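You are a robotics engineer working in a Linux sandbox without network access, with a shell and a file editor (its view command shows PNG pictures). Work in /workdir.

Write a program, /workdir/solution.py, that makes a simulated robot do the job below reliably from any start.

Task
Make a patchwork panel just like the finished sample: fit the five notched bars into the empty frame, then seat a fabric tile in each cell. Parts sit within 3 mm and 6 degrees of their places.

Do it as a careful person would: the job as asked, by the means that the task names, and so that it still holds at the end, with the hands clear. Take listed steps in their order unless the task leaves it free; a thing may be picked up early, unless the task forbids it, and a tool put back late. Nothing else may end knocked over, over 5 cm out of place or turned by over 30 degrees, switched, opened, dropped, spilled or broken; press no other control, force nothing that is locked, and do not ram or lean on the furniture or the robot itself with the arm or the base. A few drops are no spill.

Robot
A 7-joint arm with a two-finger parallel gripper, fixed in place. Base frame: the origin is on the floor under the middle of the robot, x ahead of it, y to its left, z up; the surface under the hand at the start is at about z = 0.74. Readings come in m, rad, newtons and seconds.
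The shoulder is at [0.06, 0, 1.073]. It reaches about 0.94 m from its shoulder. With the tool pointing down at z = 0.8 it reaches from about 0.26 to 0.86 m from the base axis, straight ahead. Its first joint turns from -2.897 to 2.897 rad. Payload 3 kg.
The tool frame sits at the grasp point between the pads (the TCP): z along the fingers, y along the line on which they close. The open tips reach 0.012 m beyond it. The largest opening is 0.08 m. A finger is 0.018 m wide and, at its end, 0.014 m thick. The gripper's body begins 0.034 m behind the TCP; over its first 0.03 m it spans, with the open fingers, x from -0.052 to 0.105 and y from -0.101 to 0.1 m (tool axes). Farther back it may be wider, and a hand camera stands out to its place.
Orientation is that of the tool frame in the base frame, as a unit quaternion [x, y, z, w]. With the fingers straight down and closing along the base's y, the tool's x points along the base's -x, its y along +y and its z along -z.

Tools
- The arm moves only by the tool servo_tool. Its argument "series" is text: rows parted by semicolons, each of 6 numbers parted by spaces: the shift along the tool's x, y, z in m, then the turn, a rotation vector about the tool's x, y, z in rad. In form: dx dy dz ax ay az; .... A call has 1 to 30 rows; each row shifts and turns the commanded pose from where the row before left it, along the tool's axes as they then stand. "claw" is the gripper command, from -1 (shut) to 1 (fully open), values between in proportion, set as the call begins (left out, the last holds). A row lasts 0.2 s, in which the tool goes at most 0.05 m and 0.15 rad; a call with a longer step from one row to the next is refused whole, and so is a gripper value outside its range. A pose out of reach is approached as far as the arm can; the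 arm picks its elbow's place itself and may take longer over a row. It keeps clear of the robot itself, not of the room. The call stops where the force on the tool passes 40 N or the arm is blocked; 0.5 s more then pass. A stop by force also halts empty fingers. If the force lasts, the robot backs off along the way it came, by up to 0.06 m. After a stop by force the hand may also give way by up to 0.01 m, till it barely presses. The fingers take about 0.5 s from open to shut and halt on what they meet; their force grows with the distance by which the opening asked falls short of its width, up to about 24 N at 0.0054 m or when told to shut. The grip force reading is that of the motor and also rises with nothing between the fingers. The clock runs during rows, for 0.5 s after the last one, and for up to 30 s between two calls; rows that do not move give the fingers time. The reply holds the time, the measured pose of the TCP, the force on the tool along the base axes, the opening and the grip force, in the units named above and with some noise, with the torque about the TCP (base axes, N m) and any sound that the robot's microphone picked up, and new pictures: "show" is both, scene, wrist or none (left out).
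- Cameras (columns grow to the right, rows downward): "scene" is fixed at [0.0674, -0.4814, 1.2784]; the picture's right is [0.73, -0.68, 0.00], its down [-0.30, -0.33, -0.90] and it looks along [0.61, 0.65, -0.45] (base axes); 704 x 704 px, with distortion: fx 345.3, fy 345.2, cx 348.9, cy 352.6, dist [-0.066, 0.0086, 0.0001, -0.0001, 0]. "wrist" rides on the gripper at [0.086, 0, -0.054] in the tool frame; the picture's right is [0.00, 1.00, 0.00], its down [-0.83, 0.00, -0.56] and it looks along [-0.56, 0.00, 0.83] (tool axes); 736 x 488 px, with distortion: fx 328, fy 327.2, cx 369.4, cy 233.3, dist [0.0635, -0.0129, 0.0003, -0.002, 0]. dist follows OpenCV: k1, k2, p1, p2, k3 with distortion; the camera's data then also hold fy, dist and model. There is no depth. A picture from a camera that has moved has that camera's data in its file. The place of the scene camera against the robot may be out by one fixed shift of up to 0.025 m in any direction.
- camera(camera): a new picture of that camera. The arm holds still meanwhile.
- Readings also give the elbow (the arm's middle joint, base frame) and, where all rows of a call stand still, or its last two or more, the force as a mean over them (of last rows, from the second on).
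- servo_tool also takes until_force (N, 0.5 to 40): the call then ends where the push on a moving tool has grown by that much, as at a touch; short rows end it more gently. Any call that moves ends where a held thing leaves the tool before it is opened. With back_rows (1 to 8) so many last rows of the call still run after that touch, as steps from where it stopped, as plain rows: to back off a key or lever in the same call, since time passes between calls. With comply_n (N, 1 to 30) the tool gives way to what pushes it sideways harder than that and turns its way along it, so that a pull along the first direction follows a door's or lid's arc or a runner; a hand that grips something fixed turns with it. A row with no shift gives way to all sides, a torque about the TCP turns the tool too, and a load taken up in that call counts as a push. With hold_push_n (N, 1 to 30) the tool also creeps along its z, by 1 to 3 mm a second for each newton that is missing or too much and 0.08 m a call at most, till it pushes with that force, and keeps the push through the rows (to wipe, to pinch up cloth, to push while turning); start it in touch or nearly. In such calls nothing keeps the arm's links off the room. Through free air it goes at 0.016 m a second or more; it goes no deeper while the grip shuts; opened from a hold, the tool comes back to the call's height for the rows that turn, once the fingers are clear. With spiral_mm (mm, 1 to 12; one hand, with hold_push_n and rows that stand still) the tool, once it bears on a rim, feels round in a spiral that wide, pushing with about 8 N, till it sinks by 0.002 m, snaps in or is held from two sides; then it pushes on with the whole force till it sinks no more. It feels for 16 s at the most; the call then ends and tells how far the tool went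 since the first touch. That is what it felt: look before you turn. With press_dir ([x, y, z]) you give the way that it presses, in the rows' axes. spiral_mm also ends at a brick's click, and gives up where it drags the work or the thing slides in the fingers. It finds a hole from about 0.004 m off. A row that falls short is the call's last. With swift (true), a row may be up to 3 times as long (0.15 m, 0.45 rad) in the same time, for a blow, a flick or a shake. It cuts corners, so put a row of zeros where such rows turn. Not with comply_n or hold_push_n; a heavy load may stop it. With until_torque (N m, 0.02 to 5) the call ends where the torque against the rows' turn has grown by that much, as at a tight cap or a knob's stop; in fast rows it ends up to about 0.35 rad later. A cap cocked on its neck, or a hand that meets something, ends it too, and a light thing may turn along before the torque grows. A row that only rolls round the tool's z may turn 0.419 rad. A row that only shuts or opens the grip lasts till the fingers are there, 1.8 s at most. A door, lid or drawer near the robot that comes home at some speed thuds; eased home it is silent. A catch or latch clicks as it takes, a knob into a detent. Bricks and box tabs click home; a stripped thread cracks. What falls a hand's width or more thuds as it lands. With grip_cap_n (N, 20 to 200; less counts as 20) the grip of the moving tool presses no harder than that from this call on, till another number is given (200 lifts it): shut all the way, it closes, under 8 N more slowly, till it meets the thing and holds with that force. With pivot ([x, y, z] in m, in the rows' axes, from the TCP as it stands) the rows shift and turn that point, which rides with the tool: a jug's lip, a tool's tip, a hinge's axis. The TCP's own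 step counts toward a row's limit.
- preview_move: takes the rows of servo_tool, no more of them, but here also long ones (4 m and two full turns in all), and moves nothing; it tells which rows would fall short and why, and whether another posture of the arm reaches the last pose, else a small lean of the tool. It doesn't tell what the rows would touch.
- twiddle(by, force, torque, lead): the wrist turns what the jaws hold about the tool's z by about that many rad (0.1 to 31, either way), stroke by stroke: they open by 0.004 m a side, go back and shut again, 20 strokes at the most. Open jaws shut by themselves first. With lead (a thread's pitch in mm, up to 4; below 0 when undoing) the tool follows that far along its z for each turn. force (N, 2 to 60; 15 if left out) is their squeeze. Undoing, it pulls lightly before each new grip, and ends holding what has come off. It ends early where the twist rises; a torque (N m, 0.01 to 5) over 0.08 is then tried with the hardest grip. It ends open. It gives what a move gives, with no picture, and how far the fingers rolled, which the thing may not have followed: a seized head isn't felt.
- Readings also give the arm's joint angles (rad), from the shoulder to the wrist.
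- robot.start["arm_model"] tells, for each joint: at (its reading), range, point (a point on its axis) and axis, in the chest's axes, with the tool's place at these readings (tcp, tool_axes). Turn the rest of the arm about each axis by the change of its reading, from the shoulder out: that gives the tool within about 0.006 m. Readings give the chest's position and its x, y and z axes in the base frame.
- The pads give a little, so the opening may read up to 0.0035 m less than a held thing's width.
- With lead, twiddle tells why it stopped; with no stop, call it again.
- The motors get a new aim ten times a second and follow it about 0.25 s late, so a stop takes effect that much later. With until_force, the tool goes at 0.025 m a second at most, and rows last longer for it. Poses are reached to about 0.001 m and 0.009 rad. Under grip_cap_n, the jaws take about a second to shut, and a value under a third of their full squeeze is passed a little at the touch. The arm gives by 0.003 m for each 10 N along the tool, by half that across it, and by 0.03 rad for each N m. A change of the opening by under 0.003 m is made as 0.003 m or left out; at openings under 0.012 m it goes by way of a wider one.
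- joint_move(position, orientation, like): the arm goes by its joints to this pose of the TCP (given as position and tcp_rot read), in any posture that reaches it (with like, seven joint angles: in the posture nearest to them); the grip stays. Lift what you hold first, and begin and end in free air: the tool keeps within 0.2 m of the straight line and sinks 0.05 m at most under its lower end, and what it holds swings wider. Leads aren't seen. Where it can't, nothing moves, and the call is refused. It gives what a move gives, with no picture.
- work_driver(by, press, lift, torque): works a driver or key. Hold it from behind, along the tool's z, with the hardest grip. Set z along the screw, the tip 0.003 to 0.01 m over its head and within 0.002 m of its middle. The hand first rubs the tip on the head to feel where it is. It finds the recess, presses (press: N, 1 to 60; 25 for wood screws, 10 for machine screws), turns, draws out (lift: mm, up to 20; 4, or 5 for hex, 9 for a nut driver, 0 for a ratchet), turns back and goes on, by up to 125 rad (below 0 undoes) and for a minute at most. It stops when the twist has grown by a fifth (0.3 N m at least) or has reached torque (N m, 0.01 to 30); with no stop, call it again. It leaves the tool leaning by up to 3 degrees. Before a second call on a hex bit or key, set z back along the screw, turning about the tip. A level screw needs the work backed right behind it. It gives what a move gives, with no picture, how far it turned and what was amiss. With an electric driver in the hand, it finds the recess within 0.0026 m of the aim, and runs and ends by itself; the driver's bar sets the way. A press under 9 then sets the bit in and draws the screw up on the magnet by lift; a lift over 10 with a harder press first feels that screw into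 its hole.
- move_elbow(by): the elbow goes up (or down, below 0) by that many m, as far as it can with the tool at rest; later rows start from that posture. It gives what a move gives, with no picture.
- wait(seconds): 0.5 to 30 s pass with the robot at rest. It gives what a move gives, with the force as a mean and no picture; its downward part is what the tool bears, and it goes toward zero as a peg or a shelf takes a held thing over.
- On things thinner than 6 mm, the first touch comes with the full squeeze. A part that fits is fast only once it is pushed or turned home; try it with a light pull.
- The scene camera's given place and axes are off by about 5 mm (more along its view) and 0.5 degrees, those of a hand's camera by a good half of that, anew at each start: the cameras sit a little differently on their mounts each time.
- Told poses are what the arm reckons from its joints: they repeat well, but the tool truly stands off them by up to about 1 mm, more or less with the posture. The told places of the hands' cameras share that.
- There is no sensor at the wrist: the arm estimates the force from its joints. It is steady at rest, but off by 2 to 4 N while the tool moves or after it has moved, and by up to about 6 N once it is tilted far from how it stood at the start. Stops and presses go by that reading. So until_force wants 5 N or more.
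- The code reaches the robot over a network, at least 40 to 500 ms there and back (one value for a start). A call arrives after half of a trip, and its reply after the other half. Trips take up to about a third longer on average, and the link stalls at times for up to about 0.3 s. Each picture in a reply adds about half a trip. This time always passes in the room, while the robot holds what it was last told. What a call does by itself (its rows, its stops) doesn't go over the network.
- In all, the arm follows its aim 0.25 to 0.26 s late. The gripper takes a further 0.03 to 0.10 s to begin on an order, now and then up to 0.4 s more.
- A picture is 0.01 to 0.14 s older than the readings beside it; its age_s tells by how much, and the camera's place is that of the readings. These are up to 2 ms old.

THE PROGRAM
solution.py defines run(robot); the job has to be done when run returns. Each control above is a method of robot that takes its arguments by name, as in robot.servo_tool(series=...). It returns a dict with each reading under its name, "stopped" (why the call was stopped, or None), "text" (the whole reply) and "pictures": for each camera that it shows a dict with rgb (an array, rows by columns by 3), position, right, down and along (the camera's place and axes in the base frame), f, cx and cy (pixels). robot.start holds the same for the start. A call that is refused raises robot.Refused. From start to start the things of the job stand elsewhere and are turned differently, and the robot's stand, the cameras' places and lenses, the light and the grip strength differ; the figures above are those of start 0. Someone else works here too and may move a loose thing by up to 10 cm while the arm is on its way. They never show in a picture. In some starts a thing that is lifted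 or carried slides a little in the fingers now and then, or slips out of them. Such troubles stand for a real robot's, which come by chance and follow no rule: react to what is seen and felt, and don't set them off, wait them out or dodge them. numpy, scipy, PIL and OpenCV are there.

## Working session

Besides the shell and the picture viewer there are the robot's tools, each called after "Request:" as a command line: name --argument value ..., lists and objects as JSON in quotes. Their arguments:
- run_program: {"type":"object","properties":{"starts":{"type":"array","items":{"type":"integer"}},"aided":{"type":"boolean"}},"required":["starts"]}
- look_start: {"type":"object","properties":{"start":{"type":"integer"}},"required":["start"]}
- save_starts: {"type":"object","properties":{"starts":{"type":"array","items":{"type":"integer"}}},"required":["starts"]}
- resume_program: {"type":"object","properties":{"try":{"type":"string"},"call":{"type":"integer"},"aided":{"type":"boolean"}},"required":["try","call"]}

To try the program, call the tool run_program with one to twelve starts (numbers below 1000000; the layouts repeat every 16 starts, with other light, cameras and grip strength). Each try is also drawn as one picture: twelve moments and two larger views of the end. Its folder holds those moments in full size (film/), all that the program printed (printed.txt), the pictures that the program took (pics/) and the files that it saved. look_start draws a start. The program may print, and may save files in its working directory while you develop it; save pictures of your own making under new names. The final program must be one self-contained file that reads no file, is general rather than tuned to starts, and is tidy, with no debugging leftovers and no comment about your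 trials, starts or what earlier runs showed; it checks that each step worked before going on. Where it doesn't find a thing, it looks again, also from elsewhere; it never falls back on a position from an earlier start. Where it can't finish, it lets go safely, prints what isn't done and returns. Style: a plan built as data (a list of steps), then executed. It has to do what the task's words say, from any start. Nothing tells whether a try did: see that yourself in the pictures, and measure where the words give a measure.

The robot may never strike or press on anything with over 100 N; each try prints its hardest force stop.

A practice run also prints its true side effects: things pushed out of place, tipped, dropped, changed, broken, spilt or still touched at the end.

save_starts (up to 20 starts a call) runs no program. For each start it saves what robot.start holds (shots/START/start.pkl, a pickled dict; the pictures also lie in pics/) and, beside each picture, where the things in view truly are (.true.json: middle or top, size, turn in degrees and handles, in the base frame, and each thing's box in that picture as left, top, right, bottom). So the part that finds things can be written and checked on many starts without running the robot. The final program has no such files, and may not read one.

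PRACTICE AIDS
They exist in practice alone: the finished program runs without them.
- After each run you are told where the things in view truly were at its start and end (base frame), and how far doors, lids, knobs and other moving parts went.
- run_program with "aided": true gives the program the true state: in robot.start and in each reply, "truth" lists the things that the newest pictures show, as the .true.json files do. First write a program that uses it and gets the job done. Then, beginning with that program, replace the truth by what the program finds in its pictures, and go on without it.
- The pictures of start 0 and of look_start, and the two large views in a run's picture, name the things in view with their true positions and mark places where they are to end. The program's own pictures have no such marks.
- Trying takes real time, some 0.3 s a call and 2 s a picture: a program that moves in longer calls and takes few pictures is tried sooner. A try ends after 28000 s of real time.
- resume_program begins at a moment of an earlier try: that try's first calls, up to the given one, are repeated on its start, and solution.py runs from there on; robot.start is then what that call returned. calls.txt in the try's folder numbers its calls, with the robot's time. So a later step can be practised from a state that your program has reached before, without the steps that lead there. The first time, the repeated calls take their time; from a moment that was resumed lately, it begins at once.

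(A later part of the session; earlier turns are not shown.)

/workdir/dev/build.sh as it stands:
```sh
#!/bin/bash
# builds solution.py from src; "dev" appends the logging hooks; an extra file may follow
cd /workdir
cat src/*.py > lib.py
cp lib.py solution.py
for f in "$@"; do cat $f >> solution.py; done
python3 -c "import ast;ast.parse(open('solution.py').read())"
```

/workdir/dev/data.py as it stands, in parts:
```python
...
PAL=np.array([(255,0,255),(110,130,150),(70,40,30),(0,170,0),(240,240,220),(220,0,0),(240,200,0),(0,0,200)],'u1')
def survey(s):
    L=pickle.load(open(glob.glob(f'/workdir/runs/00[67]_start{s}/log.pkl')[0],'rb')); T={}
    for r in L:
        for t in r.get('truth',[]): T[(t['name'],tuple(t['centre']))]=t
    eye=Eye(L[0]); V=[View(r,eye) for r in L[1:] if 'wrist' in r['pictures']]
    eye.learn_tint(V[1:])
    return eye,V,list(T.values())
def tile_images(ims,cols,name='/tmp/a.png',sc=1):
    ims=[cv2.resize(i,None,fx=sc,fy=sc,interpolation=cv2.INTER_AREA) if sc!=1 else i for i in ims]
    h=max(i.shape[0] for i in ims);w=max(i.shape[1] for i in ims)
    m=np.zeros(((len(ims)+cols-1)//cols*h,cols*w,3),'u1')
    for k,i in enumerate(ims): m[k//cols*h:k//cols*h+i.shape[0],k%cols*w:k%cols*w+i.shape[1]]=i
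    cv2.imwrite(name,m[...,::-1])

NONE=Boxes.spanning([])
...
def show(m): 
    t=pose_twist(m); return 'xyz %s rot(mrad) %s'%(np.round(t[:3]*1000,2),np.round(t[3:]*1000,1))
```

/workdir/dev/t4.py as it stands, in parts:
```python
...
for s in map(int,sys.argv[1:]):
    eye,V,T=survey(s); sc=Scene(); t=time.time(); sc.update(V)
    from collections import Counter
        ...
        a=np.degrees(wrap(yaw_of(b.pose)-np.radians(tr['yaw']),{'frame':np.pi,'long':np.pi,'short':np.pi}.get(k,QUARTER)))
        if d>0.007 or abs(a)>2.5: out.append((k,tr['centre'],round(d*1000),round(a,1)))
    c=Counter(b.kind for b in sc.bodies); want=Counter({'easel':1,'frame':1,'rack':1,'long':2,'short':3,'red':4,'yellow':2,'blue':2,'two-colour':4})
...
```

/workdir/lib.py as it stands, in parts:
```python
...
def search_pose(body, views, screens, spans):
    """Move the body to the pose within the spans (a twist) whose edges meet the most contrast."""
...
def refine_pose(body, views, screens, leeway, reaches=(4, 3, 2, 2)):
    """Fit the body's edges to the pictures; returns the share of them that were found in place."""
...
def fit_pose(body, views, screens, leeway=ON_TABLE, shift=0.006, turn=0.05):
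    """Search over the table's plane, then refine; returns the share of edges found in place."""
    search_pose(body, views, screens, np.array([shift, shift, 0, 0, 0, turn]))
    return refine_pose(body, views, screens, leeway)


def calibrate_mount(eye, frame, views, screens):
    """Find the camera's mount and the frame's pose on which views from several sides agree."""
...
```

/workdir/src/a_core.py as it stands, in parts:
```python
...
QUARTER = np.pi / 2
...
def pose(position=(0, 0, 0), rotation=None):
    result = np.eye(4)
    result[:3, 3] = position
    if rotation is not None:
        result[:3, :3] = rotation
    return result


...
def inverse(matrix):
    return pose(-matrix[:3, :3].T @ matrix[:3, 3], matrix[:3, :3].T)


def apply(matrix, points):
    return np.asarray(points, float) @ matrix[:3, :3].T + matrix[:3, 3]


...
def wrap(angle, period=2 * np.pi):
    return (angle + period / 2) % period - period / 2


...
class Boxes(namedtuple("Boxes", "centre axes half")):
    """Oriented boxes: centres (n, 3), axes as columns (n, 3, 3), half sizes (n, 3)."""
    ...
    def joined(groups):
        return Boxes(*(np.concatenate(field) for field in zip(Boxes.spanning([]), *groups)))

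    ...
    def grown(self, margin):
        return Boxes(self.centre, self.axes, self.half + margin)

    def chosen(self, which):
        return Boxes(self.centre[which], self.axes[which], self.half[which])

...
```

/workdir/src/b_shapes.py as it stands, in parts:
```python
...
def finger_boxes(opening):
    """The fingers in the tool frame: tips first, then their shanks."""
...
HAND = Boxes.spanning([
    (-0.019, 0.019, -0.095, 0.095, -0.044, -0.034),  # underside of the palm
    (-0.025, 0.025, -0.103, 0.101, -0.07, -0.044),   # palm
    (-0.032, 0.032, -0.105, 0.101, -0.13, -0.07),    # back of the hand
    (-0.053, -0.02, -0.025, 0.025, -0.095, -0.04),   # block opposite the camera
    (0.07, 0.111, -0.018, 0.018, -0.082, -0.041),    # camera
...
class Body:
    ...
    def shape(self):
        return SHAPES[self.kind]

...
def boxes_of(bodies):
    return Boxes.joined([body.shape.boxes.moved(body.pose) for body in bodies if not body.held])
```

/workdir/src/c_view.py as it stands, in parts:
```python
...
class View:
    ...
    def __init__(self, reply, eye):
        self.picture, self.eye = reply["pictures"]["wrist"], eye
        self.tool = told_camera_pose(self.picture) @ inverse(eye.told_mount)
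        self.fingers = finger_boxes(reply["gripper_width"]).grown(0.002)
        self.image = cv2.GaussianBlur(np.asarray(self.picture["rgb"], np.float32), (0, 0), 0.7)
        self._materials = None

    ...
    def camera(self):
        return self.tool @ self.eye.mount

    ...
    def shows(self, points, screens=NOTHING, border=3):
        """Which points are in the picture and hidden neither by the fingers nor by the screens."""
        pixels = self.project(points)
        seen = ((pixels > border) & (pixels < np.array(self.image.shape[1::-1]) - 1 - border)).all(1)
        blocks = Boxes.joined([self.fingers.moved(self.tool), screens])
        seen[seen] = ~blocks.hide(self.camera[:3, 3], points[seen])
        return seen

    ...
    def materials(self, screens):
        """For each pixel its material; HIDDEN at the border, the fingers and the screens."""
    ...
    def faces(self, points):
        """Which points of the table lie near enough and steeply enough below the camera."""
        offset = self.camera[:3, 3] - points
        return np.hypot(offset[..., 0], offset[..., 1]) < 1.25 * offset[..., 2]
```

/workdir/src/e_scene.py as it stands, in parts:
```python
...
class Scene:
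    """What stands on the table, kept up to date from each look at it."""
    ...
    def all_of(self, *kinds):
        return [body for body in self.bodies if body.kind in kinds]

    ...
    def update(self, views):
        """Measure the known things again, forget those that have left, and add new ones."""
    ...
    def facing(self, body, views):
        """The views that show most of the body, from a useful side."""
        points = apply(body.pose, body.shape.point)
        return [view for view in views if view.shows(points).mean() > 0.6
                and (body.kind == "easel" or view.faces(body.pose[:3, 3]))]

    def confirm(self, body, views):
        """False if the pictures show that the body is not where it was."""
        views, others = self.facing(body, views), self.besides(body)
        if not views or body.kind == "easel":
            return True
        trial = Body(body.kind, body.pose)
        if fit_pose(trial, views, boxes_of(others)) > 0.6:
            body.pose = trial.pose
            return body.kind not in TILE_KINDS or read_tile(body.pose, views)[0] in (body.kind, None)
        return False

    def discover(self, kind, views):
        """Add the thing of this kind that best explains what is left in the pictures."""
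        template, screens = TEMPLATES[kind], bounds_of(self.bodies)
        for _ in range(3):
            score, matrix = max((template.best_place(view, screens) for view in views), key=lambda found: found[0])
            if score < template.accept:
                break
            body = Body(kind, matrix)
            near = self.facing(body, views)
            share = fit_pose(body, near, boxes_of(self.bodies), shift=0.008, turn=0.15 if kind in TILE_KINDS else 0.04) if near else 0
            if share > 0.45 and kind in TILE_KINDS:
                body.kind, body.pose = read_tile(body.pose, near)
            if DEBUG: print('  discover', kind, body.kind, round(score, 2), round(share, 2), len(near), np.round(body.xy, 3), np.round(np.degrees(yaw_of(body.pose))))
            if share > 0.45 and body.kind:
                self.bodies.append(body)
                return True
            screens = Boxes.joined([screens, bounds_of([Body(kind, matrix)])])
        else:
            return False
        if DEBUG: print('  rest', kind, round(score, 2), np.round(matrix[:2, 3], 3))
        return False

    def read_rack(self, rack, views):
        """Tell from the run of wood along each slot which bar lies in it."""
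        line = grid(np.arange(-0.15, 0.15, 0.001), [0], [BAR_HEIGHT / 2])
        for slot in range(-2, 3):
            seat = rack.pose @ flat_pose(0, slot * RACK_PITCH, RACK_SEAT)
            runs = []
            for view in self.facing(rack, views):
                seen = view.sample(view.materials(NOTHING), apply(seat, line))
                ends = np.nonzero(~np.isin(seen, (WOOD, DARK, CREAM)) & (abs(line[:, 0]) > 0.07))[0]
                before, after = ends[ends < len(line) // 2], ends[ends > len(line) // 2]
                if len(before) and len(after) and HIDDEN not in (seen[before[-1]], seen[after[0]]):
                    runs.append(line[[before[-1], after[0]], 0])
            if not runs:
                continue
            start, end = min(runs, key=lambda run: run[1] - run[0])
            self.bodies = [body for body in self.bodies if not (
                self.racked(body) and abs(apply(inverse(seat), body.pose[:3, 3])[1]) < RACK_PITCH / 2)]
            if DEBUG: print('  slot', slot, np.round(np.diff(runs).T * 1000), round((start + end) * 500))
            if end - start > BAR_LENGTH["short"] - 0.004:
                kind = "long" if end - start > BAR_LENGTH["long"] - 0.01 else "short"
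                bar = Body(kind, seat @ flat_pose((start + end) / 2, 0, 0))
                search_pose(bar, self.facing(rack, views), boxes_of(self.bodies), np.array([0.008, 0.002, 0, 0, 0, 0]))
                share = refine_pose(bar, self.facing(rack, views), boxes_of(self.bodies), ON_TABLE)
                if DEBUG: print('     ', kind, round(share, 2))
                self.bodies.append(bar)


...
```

```bash
cd /workdir && python3 dev/t4.py $(seq 17 31)
```

```text
17 4.2s extra {} lack {} r01r/ybby/r32r/ []
18 7.6s extra {'short': 1} lack {'long': 1, 'red': 1} r01r/ybby/r32r/ [('long', [0.608, 0.325, 0.747], 280, np.float64(-10.6)), ('red', [0.871, -0.119, 0.752], 174, np.float64(-41.2))]
19 5.6s extra {} lack {'yellow': 1} r01r/ybby/r32r/ [('yellow', [0.737, -0.29, 0.752], 554, np.float64(-8.5))]
20 4.0s extra {} lack {'frame': 1, 'red': 3, 'blue': 2, 'two-colour': 1} r01r/ybby/r32r/ [('MISSING', 'frame'), ('red', [0.362, -0.209, 0.752], 241, np.float64(7.0)), ('red', [0.544, -0.367, 0.752], 2, np.float64(3.0)), ('MISSING', 'blue'), ('MISSING', 'blue'), ('red', [0.62, -0.157, 0.752], 221, np.float64(-19.0)), ('two-colour', [0.643, -0.259, 0.752], 85, np.float64(-41.8))]
21 5.1s extra {} lack {'rack': 1, 'short': 3} r01r/ybby/r32r/ [('long', [0.697, 0.356, 0.762], 9, np.float64(-0.2)), ('MISSING', 'short'), ('MISSING', 'short'), ('MISSING', 'short')]
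22 7.1s extra {} lack {'rack': 1, 'short': 2, 'red': 1} r01r/ybby/r32r/ [('long', [0.758, 0.367, 0.762], 7, np.float64(0.4)), ('short', [0.719, 0.377, 0.762], 86, np.float64(0.3)), ('short', [0.68, 0.386, 0.762], 47, np.float64(0.3)), ('short', [0.642, 0.396, 0.762], 8, np.float64(0.3)), ('red', [0.504, -0.15, 0.752], 113, np.float64(-38.9))]
23 3.9s extra {} lack {} r01r/ybby/r32r/ []
24 4.9s extra {} lack {'red': 1, 'two-colour': 2} r01r/ybby/r32r/ [('two-colour', [0.412, -0.109, 0.752], 404, np.float64(-37.4)), ('two-colour', [0.385, -0.203, 0.752], 353, np.float64(37.6))]
25 14.7s extra {'short': 2} lack {'frame': 1, 'rack': 1, 'long': 1, 'red': 2, 'yellow': 2, 'blue': 2, 'two-colour': 4} r01r/ybby/r32r/ [('MISSING', 'frame'), ('long', [0.899, 0.249, 0.747], 77, np.float64(-8.9)), ('short', [0.755, 0.221, 0.762], 21, np.float64(0.0)), ('short', [0.715, 0.226, 0.762], 12, np.float64(0.1)), ('MISSING', 'two-colour'), ('MISSING', 'two-colour'), ('red', [0.436, -0.162, 0.752], 372, np.float64(-11.7)), ('MISSING', 'yellow'), ('MISSING', 'blue'), ('MISSING', 'blue'), ('MISSING', 'yellow'), ('MISSING', 'two-colour')]
26 4.6s extra {} lack {'frame': 1} r01r/ybby/r32r/ [('MISSING', 'frame')]
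27 5.4s extra {} lack {'red': 1} r01r/ybby/r32r/ [('short', [0.651, 0.37, 0.762], 8, np.float64(0.6)), ('short', [0.611, 0.37, 0.762], 8, np.float64(0.9)), ('red', [0.713, -0.165, 0.752], 142, np.float64(-22.9))]
28 3.7s extra {} lack {} r01r/ybby/r32r/ [('short', [0.686, 0.317, 0.762], 7, np.float64(-0.1))]
29 7.7s extra {} lack {'frame': 1, 'rack': 1, 'red': 2, 'yellow': 1, 'blue': 2, 'two-colour': 3} rN1r/yNby/r32r/ [('MISSING', 'frame'), ('long', [0.701, 0.318, 0.762], 10, np.float64(-2.5)), ('short', [0.661, 0.315, 0.762], 53, np.float64(0.1)), ('short', [0.621, 0.311, 0.762], 83, np.float64(-90.0)), ('short', [0.581, 0.308, 0.762], 108, np.float64(-90.0)), ('two-colour', [0.664, -0.171, 0.752], 114, np.float64(37.9)), ('two-colour', [0.566, -0.206, 0.752], 85, np.float64(11.9)), ('red', [0.695, -0.297, 0.752], 107, np.float64(3.5)), ('yellow', [0.385, 0.383, 0.752], 741, np.float64(-22.9)), ('MISSING', 'blue'), ('MISSING', 'blue'), ('red', [0.611, -0.352, 0.752], 208, np.float64(-18.5)), ('two-colour', [0.615, -0.278, 0.752], 4, np.float64(2.9))]
30 4.6s extra {} lack {'short': 1, 'red': 1, 'blue': 1} r01r/ybby/r32r/ [('long', [0.684, 0.236, 0.762], 8, np.float64(0.3)), ('short', [0.604, 0.23, 0.762], 7, np.float64(0.1)), ('short', [0.564, 0.227, 0.762], 35, np.float64(0.1)), ('red', [0.678, -0.302, 0.752], 6, np.float64(-4.5)), ('blue', [0.57, -0.367, 0.752], 587, np.float64(-5.6)), ('red', [0.504, -0.156, 0.752], 98, np.float64(43.6))]
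31 5.4s extra {} lack {} r01r/ybby/r32r/ [('frame', [0.739, 0.045, 0.752], 9, np.float64(-0.2)), ('long', [0.597, 0.436, 0.747], 7, np.float64(-0.3)), ('short', [0.842, 0.326, 0.762], 7, np.float64(1.0)), ('short', [0.806, 0.345, 0.762], 10, np.float64(-0.2)), ('short', [0.771, 0.363, 0.762], 8, np.float64(-0.2)), ('red', [0.557, -0.196, 0.752], 4, np.float64(-2.5)), ('two-colour', [0.412, -0.091, 0.752], 8, np.float64(0.5)), ('yellow', [0.396, 0.027, 0.752], 9, np.float64(0.0)), ('blue', [0.399, -0.232, 0.752], 7, np.float64(-1.8)), ('yellow', [0.721, -0.398, 0.752], 8, np.float64(-0.3)), ('two-colour', [0.761, -0.296, 0.752], 7, np.float64(-1.3))]
```

```bash
cd /workdir && python3 dev/t4.py 25 | head -24;  python3 dev/t4.py 20 | head -30; cat > dev/t5.py <<'E'
import sys,time; sys.path.insert(0,'dev')
from data import *
ims=[]
for s,i in ((25,2),(29,2),(20,2)):
    eye,V,T=survey(s); v=V[i]
    ims+=[np.asarray(v.picture['rgb']),np.r_[PAL,[[0,0,0]]].astype('u1')[v.materials(NONE)]]
tile_images(ims,2)
E
python3 dev/t5.py
```

```text
  discover easel easel 0.9 0.99 1 [ 0.888 -0.133] 8.0
  discover frame frame 0.96 0.35 4 [ 0.685 -0.056] -7.0
  rest frame 0.71 [ 0.16  -0.389]
  discover rack rack 0.95 0.38 3 [0.761 0.215] 83.0
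  discover rack rack 0.81 0.27 1 [ 0.2   -0.386] -0.0
  discover rack rack 0.81 0.21 1 [0.182 0.404] -90.0
  discover long long 1.0 0.44 2 [0.886 0.251] -88.0
  discover long long 0.91 0.55 4 [0.832 0.211] 83.0
  discover long long 1.0 0.44 2 [0.886 0.251] -88.0
  discover long long 0.92 0.27 3 [0.851 0.212] 85.0
  rest long 0.8 [0.776 0.297]
  discover short short 0.94 0.53 2 [0.892 0.28 ] 92.0
  discover short short 0.88 0.6 4 [0.671 0.235] 83.0
  discover short short 0.86 0.52 3 [0.843 0.237] 83.0
  discover short short 0.84 0.43 4 [0.706 0.247] 83.0
  discover short short 0.85 0.52 4 [0.713 0.237] 83.0
  discover short short 0.89 0.43 4 [0.706 0.247] 83.0
  discover short short 0.84 0.44 4 [0.722 0.216] 83.0
  discover short short 0.85 0.58 4 [0.754 0.241] 83.0
  discover short short 0.89 0.45 4 [0.722 0.216] 83.0
  discover short short 0.89 0.43 4 [0.706 0.247] 83.0
  rest short 0.84 [0.772 0.219]
  discover red red 0.98 0.31 3 [ 0.659 -0.363] -17.0
  discover red red 0.97 0.37 4 [0.598 0.372] -43.0
  discover easel easel 0.93 0.92 1 [0.844 0.025] -0.0
  discover frame frame 0.97 0.37 3 [0.66  0.019] -90.0
  rest frame 0.71 [0.521 0.708]
  discover rack rack 0.96 0.52 3 [0.715 0.328] 82.0
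  slot -2 [[245. 240. 242.]] 2
      long 0.63
  slot -1 [[160. 151. 151.]] 5
  slot 0 [[190. 184. 186.]] 2
      short 0.48
  slot 1 [[190. 185. 186.]] 3
      short 0.73
  slot 2 [[185.]] 2
      short 0.69
  discover long long 0.87 0.62 2 [0.861 0.335] 64.0
  rest long 0.78 [ 0.161 -0.318]
  rest short 0.78 [ 0.161 -0.475]
  discover red yellow 0.98 0.48 2 [ 0.443 -0.148] -30.0
  discover red yellow 0.97 0.56 3 [0.421 0.237] 8.0
  discover red two-colour 0.97 0.55 2 [ 0.815 -0.418] -154.0
  discover red two-colour 0.95 0.47 3 [ 0.731 -0.225] -55.0
  discover red two-colour 0.96 0.49 4 [ 0.657 -0.343] 176.0
  discover red red 0.95 0.45 3 [0.521 0.308] -21.0
  discover red red 0.95 0.38 2 [ 0.364 -0.204] 17.0
  discover red red 0.95 0.48 3 [ 0.545 -0.365] 23.0
  discover red red 0.96 0.4 2 [ 0.364 -0.204] 18.0
  discover red red 0.95 0.45 3 [0.521 0.308] -21.0
  discover red red 0.93 0.45 4 [ 0.641 -0.257] 39.0
20 4.4s extra {} lack {'frame': 1, 'red': 3, 'blue': 2, 'two-colour': 1} r01r/ybby/r32r/ [('MISSING', 'frame'), ('red', [0.362, -0.209, 0.752], 241, np.float64(7.0)), ('red', [0.544, -0.367, 0.752], 2, np.float64(3.0)), ('MISSING', 'blue'), ('MISSING', 'blue'), ('red', [0.62, -0.157, 0.752], 221, np.float64(-19.0)), ('two-colour', [0.643, -0.259, 0.752], 85, np.float64(-41.8))]
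```

View /tmp/a.png

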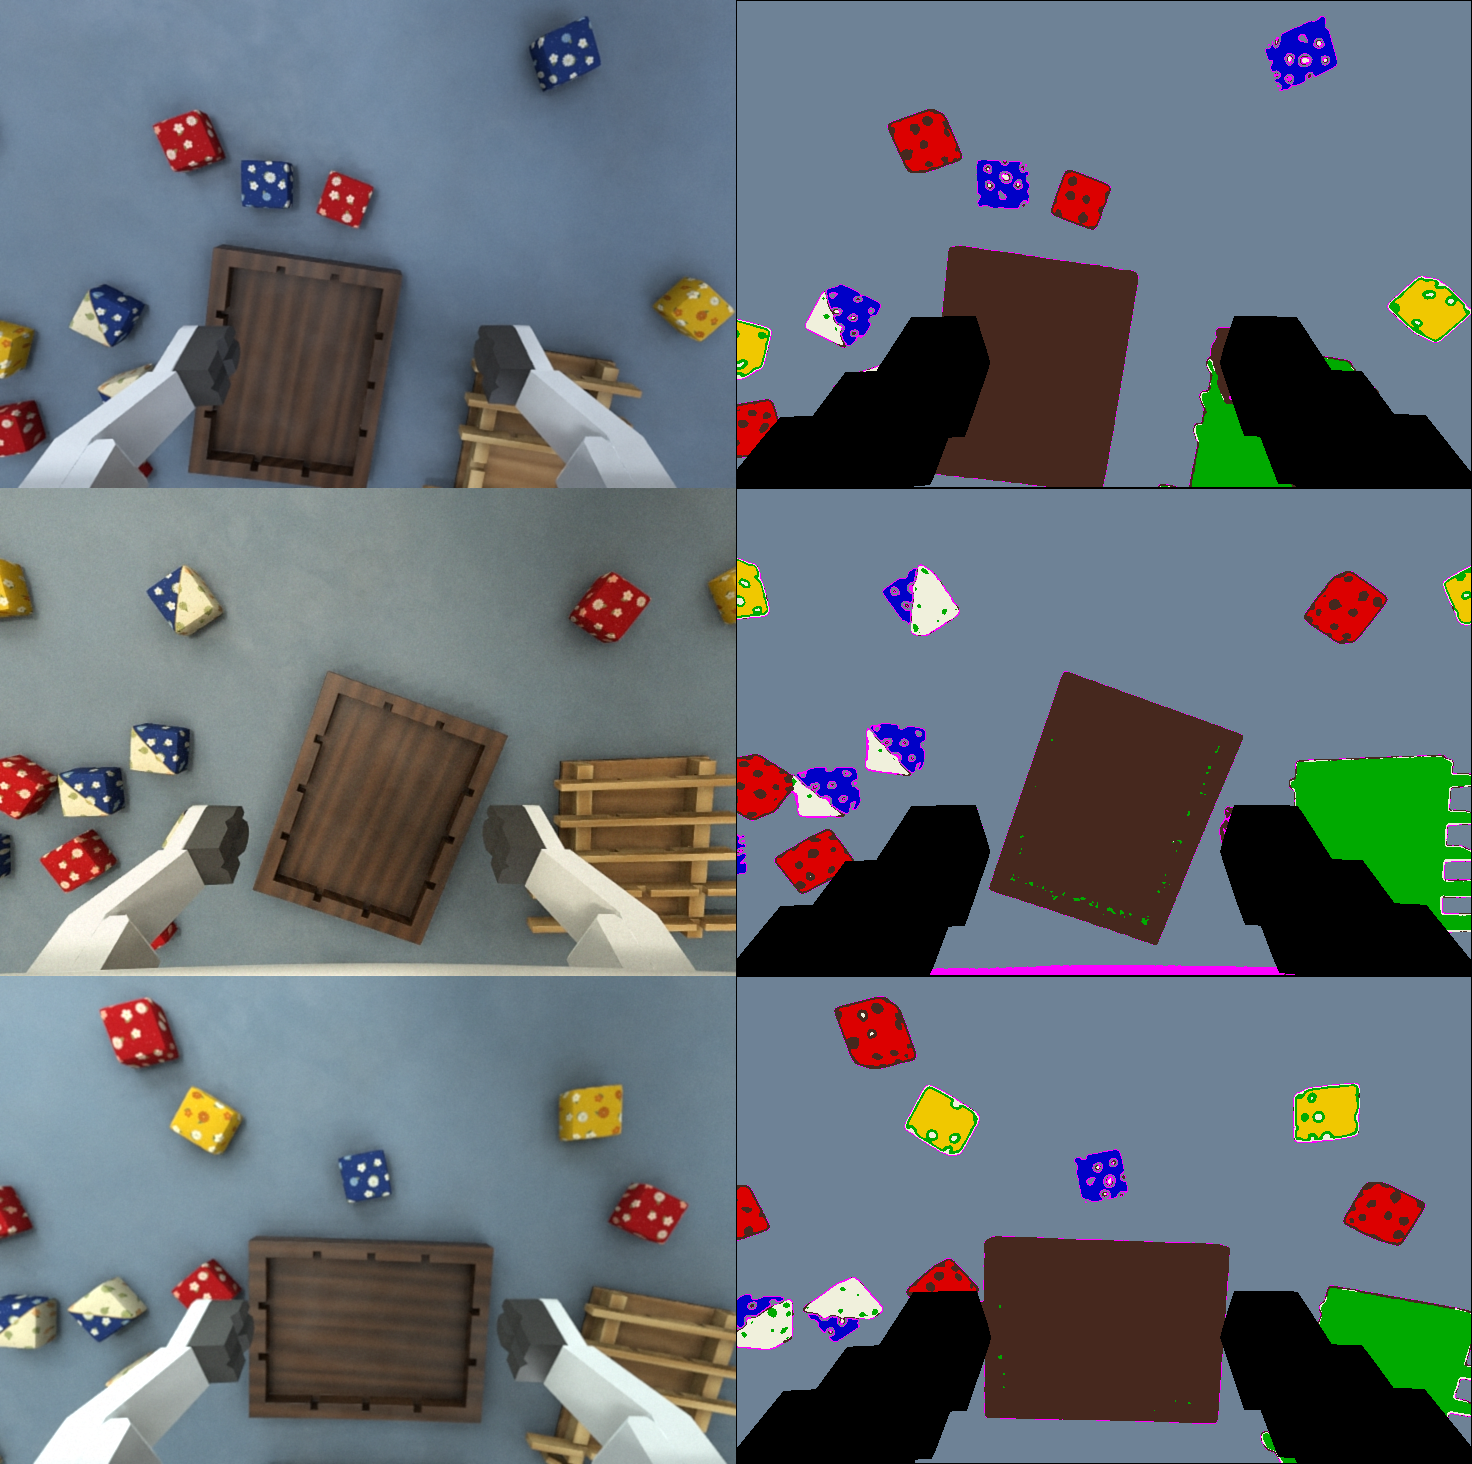

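```bash
cd /workdir && python3 - <<'E'
s=open('src/e_scene.py').read()
s=s.replace('''        """The views that show most of the body, from a useful side."""
        points = apply(body.pose, body.shape.point)
        return [view for view in views if view.shows(points).mean() > 0.6
                and (body.kind == "easel" or view.faces(body.pose[:3, 3]))]
''','''        """The views that show most of the body from a useful side, the best one first."""
        points, rated = apply(body.pose, body.shape.point), []
        screens = boxes_of([easel for easel in self.all_of("easel") if easel is not body])
        for view in views:
            share = view.shows(points, screens).mean()
            if share > 0.6 and (body.kind == "easel" or view.faces(body.pose[:3, 3])):
                rated.append((np.linalg.norm(view.camera[:3, 3] - body.pose[:3, 3]) / share ** 2, view))
        return [view for _, view in sorted(rated, key=lambda item: item[0])]
''')
s=s.replace("if fit_pose(trial, views, boxes_of(others)) > 0.6:","if fit_pose(trial, views[:1], boxes_of(others)) > 0.6:")
s=s.replace("share = fit_pose(body, near, boxes_of","share = fit_pose(body, near[:1], boxes_of")
s=s.replace("search_pose(bar, self.facing(rack, views),","search_pose(bar, self.facing(rack, views)[:1],").replace("refine_pose(bar, self.facing(rack, views),","refine_pose(bar, self.facing(rack, views)[:1],")
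open('src/e_scene.py','w').write(s)
s=open('src/c_view.py').read()
s=s.replace('''self.fingers = finger_boxes(reply["gripper_width"]).grown(0.002)''','''self.fingers = Boxes.joined([finger_boxes(reply["gripper_width"]), HAND.chosen([0])]).grown(0.0015)''')
open('src/c_view.py','w').write(s)
s=open('dev/t4.py').read()
s=s.replace("t=time.time(); sc.update(V)","t=time.time(); sc.discover('frame',V); fr=sc.bodies[0]; calibrate_mount(eye,fr,sc.facing(fr,V),NONE); print(len(sc.facing(fr,V)),show(inverse(eye.told_mount)@eye.mount),end=' | '); sc.update(V)")
s=s.replace("d>0.007","d>0.004").replace("round(a,1)","round(float(a),1)")
open('dev/t4.py','w').write(s)
E
dev/build.sh;  python3 dev/t4.py $(seq 16 31)
```

```text
3 xyz [ 1.25 -1.11 -0.82] rot(mrad) [-4.1 -1.2  0.9] | 16 4.4s extra {} lack {} r01r/ybby/r32r/ []
3 xyz [ 1.61 -0.45 -0.34] rot(mrad) [ 0.1 -0.6  2. ] | 17 3.8s extra {'short': 1} lack {'long': 1} r01r/ybby/r32r/ [('long', [0.795, 0.338, 0.751], 122, 59.6)]
3 xyz [ 1.98 -2.85  0.37] rot(mrad) [2.6 2.  4.9] | 18 5.1s extra {} lack {} r01r/ybby/r32r/ []
3 xyz [ 0.54  1.23 -1.75] rot(mrad) [-2.5 -1.5  6.9] | 19 4.9s extra {'long': 2} lack {'short': 1} NNNN/yNNN/rNNr/ [('short', [0.605, 0.357, 0.762], 40, -0.4)]
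3 xyz [-1.53  1.11 -4.73] rot(mrad) [2.2 1.7 1.3] | 20 4.1s extra {} lack {} r01r/ybby/r32r/ [('long', [0.86, 0.335, 0.747], 5, -0.4), ('short', [0.715, 0.33, 0.762], 11, -0.0), ('short', [0.676, 0.336, 0.762], 9, 0.1), ('short', [0.636, 0.342, 0.762], 8, 0.1)]
3 xyz [-0.31  2.03 -1.97] rot(mrad) [-1.5 -3.9 -1.3] | 21 4.3s extra {} lack {} r01r/ybby/r32r/ []Traceback (most recent call last):
  File "/workdir/dev/t4.py", line 6, in <module>
    eye,V,T=survey(s); sc=Scene(); t=time.time(); sc.discover('frame',V); fr=sc.bodies[0]; calibrate_mount(eye,fr,sc.facing(fr,V),NONE); print(len(sc.facing(fr,V)),show(inverse(eye.told_mount)@eye.mount),end=' | '); sc.update(V)
                                                                                           ~~~~~~~~~~~~~~~^^^^^^^^^^^^^^^^^^^^^^^^^^^^^
  File "/workdir/lib.py", line 528, in calibrate_mount
    raise Trouble("the frame could not be measured from enough sides")
lib.Trouble: the frame could not be measured from enough sides
```

```bash
cd /workdir && python3 dev/t4.py 19 | head -20;  python3 dev/t4.py 17 | sed -n 1,16p
```

```text
  discover frame frame 0.99 0.72 3 [0.667 0.111] 0.0
3 xyz [ 0.54  1.23 -1.75] rot(mrad) [-2.5 -1.5  6.9] |   discover easel easel 0.9 0.54 1 [ 0.9   -0.001] 0.0
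  discover rack rack 0.96 0.97 3 [0.644 0.361] -85.0
  slot -2 [[184. 184.]] 1
      short 0.75
  slot 0 [[184. 188.]] 2
      short 1.0
  slot 1 [[147. 155.]] -3
  slot 2 [[242. 246.]] 2
      long 0.87
  discover long long 0.99 0.91 3 [0.767 0.379] -76.0
  discover long long 0.94 0.55 3 [0.866 0.002] -92.0
  discover long long 0.89 0.63 3 [ 0.885 -0.009] -90.0
  rest long 0.78 [ 0.157 -0.323]
  rest short 0.76 [ 0.415 -0.631]
  discover red yellow 0.98 0.96 4 [ 0.738 -0.288] -6.0
  discover red red 0.97 0.94 3 [ 0.446 -0.245] -20.0
  discover red two-colour 0.97 0.93 4 [ 0.721 -0.178] -19.0
  discover red yellow 0.97 0.99 4 [0.476 0.198] -16.0
  discover red red 0.97 0.83 4 [ 0.668 -0.097] 33.0
  discover frame frame 0.96 1.0 3 [0.634 0.036] -92.0
3 xyz [ 1.61 -0.45 -0.34] rot(mrad) [ 0.1 -0.6  2. ] |   discover easel easel 0.94 1.0 1 [0.791 0.083] -6.0
  discover rack rack 0.98 0.96 4 [0.634 0.319] -90.0
  slot -2 [[185. 185.]] -1
      short 0.85
  slot -1 [[187.]] -1
      short 0.9
  slot 0 [[187.]] -1
      short 1.0
  slot 1 [[244. 243.]] -2
      long 0.59
  slot 2 [[149. 153.]] -4
  rest long 0.83 [0.793 0.338]
  discover short short 0.94 0.82 2 [0.809 0.349] 31.0
  rest short 0.78 [ 0.158 -0.473]
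  discover red red 0.97 0.89 2 [ 0.403 -0.024] 27.0
```

```bash
cd /workdir && cat > dev/far.py <<'E'
import sys; sys.path.insert(0,'dev')
from data import *
for s in range(16,32):
    eye,V,T=survey(s); o=[]
    for t in T:
        c=np.array(t['centre'][:2])-(.06,0); r=np.hypot(*c); b=np.arctan2(c[1],c[0]); a=np.radians(t['yaw'])
        if 'bar' in t['name']:
            d=np.array([np.cos(a),np.sin(a)])*t['size'][0]/2
            if r>.785: o.append('%s%s r%.3f ends %.3f/%.3f rel%d'%(t['name'][0],'R' if t['centre'][2]>.76 else '',r,*sorted([np.hypot(*(c+d)),np.hypot(*(c-d))]),np.degrees(wrap(a-b,np.pi))))
        elif 'tile' in t['name'] and r>.79: o.append('T r%.3f rel%d'%(r,np.degrees(wrap(a-b,QUARTER))))
    print(s%16,' | '.join(o))
L=pickle.load(open('runs/002_start0/log.pkl','rb')); print([k for k in L[1]]); print(L[1]['text']); print(L[0]['arm_model'])
E
python3 dev/far.py
```

```text
0 T r0.814 rel-9
1 l r0.809 ends 0.692/0.926 rel6 | T r0.857 rel3
2 l r0.786 ends 0.729/0.856 rel-56 | sR r0.798 ends 0.746/0.857 rel51 | T r0.820 rel16
3 l r0.803 ends 0.783/0.840 rel75 | T r0.807 rel36 | T r0.830 rel31
4 lR r0.800 ends 0.746/0.868 rel58 | l r0.867 ends 0.783/0.959 rel41 | T r0.869 rel-35
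5 l r0.867 ends 0.836/0.913 rel70 | T r0.823 rel2
6 l r0.879 ends 0.869/0.905 rel81 | lR r0.789 ends 0.715/0.872 rel48 | T r0.813 rel7 | T r0.824 rel-16
7 l r0.885 ends 0.830/0.952 rel58 | T r0.849 rel-4
8 l r0.809 ends 0.781/0.852 rel72 | T r0.831 rel26 | T r0.871 rel-18
9 lR r0.803 ends 0.766/0.854 rel67 | l r0.875 ends 0.853/0.912 rel75 | T r0.791 rel-32
10 lR r0.863 ends 0.809/0.929 rel59 | lR r0.830 ends 0.773/0.898 rel57 | sR r0.797 ends 0.750/0.850 rel56 | T r0.851 rel-11
11 l r0.869 ends 0.769/0.973 rel30 | T r0.859 rel20
12 T r0.828 rel2 | T r0.845 rel-20
13 
14 T r0.834 rel14 | T r0.855 rel-5
15 sR r0.847 ends 0.780/0.918 rel39 | sR r0.822 ends 0.753/0.895 rel37 | sR r0.798 ends 0.727/0.873 rel34
['stopped', 'text', 'clock', 'position', 'tcp_rot', 'force', 'torque', 'gripper_width', 'gripper_force', 'joint angles', 'elbow', "joints allow a turn about the tool's z of", 'chest position', 'chest axes', 'truth', 'pictures']
clock: 2.5
position: [0.6006, 0.38, 0.8595]
tcp_rot: [0.0, 1.0, -0.001, -0.001]
force: [1.0, -0.8, 0.2]
torque: [0.07, 0.07, -0.1]
gripper_width: 0.08
gripper_force: 0.1
joint angles: [0.696, 0.607, -0.093, 1.77, 0.075, 0.771, 0.565]
elbow: [0.255, 0.153, 1.286]
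joints allow a turn about the tool's z of: [1.92, -4.712]
chest position: [0.0, 0.0, 1.0729]
chest axes: [[1.0, -0.0001, 0.0], [0.0001, 1.0, 0.0], [0.0, 0.0, 1.0]]
{'at': [0.99397, -0.03578, 0.00192, 2.19283, -0.00052, 0.98629, 0.99536], 'range': [[-2.86234, 2.86234], [-1.72788, 1.72788], [-2.86234, 2.86234], [0.10472, 3.03687], [-2.86234, 2.86234], [-0.57596, 3.12414], [-3.64774, 2.07694]], 'point': [[0.06, 0.0, 0.0], [0.06, 0.0, 0.0], [0.0538, -0.0095, 0.3158], [0.0987, 0.0597, 0.3187], [0.2975, 0.3665, 0.175], [0.2975, 0.3665, 0.175], [0.3452, 0.4401, 0.0679]], 'axis': [[0.0, 0.0, 1.0], [-0.8382, 0.5453, 0.0], [-0.0195, -0.03, 0.9994], [-0.8392, 0.5438, -0.0001], [0.453, 0.6991, -0.5532], [-0.8394, 0.5436, -0.0005], [-0.0006, -0.0017, -1.0]], 'slides': [False, False, False, False, False, False, False], 'tcp': [0.3452, 0.44, -0.0321], 'tool_axes': [[-1.0, -0.0008, 0.0006], [-0.0008, 1.0, -0.0017], [-0.0006, -0.0017, -1.0]]}
```

```bash
cd /workdir
head -5 runs/004_start0/calls.txt; cat runs/004_start0/pics/$(ls runs/004_start0/pics | sed -n 5p); ls runs/004_start0/pics | tr '\n' ' '; df -h /workdir | tail -1
python3 - <<'E'
import pickle
L=pickle.load(open('/workdir/runs/004_start0/log.pkl','rb'))
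for i in range(1,9): print(i,L[i]['position'],L[i]['gripper_width'],L[i]['gripper_force'],L[i]['force'])
print({k:v for k,v in L[9]['pictures']['wrist'].items() if k!='rgb'})
E
```

```text
1 3.2 s servo_tool
2 5.8 s servo_tool
3 9.3 s servo_tool
4 11.1 s servo_tool
5 16.8 s servo_tool
{"position": [0.0674, -0.4814, 1.2784], "right": [0.7305, -0.6829, 0.0], "down": [-0.3042, -0.3254, -0.8953], "along": [0.6114, 0.654, -0.4455], "f": 345.3, "cx": 348.9, "cy": 352.6, "fy": 345.2, "dist": [-0.066, 0.0086, 0.0001, -0.0001, 0], "model": "radial", "age_s": 0.095}000_scene.json 000_scene.png 000_wrist.json 000_wrist.png 002_scene.json 002_scene.png 003_scene.json 003_scene.png 004_scene.json 004_scene.png 005_scene.json 005_scene.png 006_scene.json 006_scene.png 007_scene.json 007_scene.png 009_wrist.json 009_wrist.png 011_wrist.json 011_wrist.png 012_wrist.json 012_wrist.png 013_wrist.json 013_wrist.png 015_wrist.json 015_wrist.png 019_wrist.json 019_wrist.png 020_wrist.json 020_wrist.png 021_wrist.json 021_wrist.png 023_wrist.json 023_wrist.png 024_wrist.json 024_wrist.png 025_wrist.json 025_wrist.png 027_wrist.json 027_wrist.png 028_wrist.json 028_wrist.png 029_wrist.json 029_wrist.png 030_wrist.json 030_wrist.png 032_wrist.json 032_wrist.png 033_wrist.json 033_wrist.png 034_wrist.json 034_wrist.png 035_wrist.json 035_wrist.png 037_wrist.json 037_wrist.png /dev/vda        252G  1.9G   80G   3% /
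1 [0.4499, -0.0, 1.1496] 0.08 0.1 [-1.3, 0.3, 1.4]
2 [0.3197, -0.2897, 1.2396] 0.08 0.0 [1.2, 1.9, 1.3]
3 [0.3201, -0.2894, 1.2394] 0.08 0.2 [0.0, -0.4, -0.2]
4 [0.3204, -0.2907, 1.2404] 0.0 17.0 [1.3, 0.6, 0.4]
5 [0.3203, -0.2902, 1.2404] 0.0 16.3 [2.1, 1.8, -1.0]
6 [0.32, -0.2901, 1.2404] 0.0 16.6 [0.2, 1.4, -0.1]
7 [0.3204, -0.2899, 1.1499] 0.08 0.1 [0.8, -0.7, 1.7]
8 [0.5002, 0.0005, 0.9513] 0.08 0.2 [-0.8, 0.3, -0.7]
{'position': array([ 0.6848, -0.2776,  0.9696]), 'right': array([-0.7632,  0.6462, -0.0022]), 'down': array([0.3773, 0.4482, 0.8103]), 'along': array([ 0.5246,  0.6176, -0.586 ]), 'f': 328.0, 'cx': 369.4, 'cy': 233.3, 'fy': 327.2, 'dist': array([ 0.0635, -0.0129,  0.0003, -0.002 ,  0.    ]), 'model': 'radial', 'age_s': 0.024}
```

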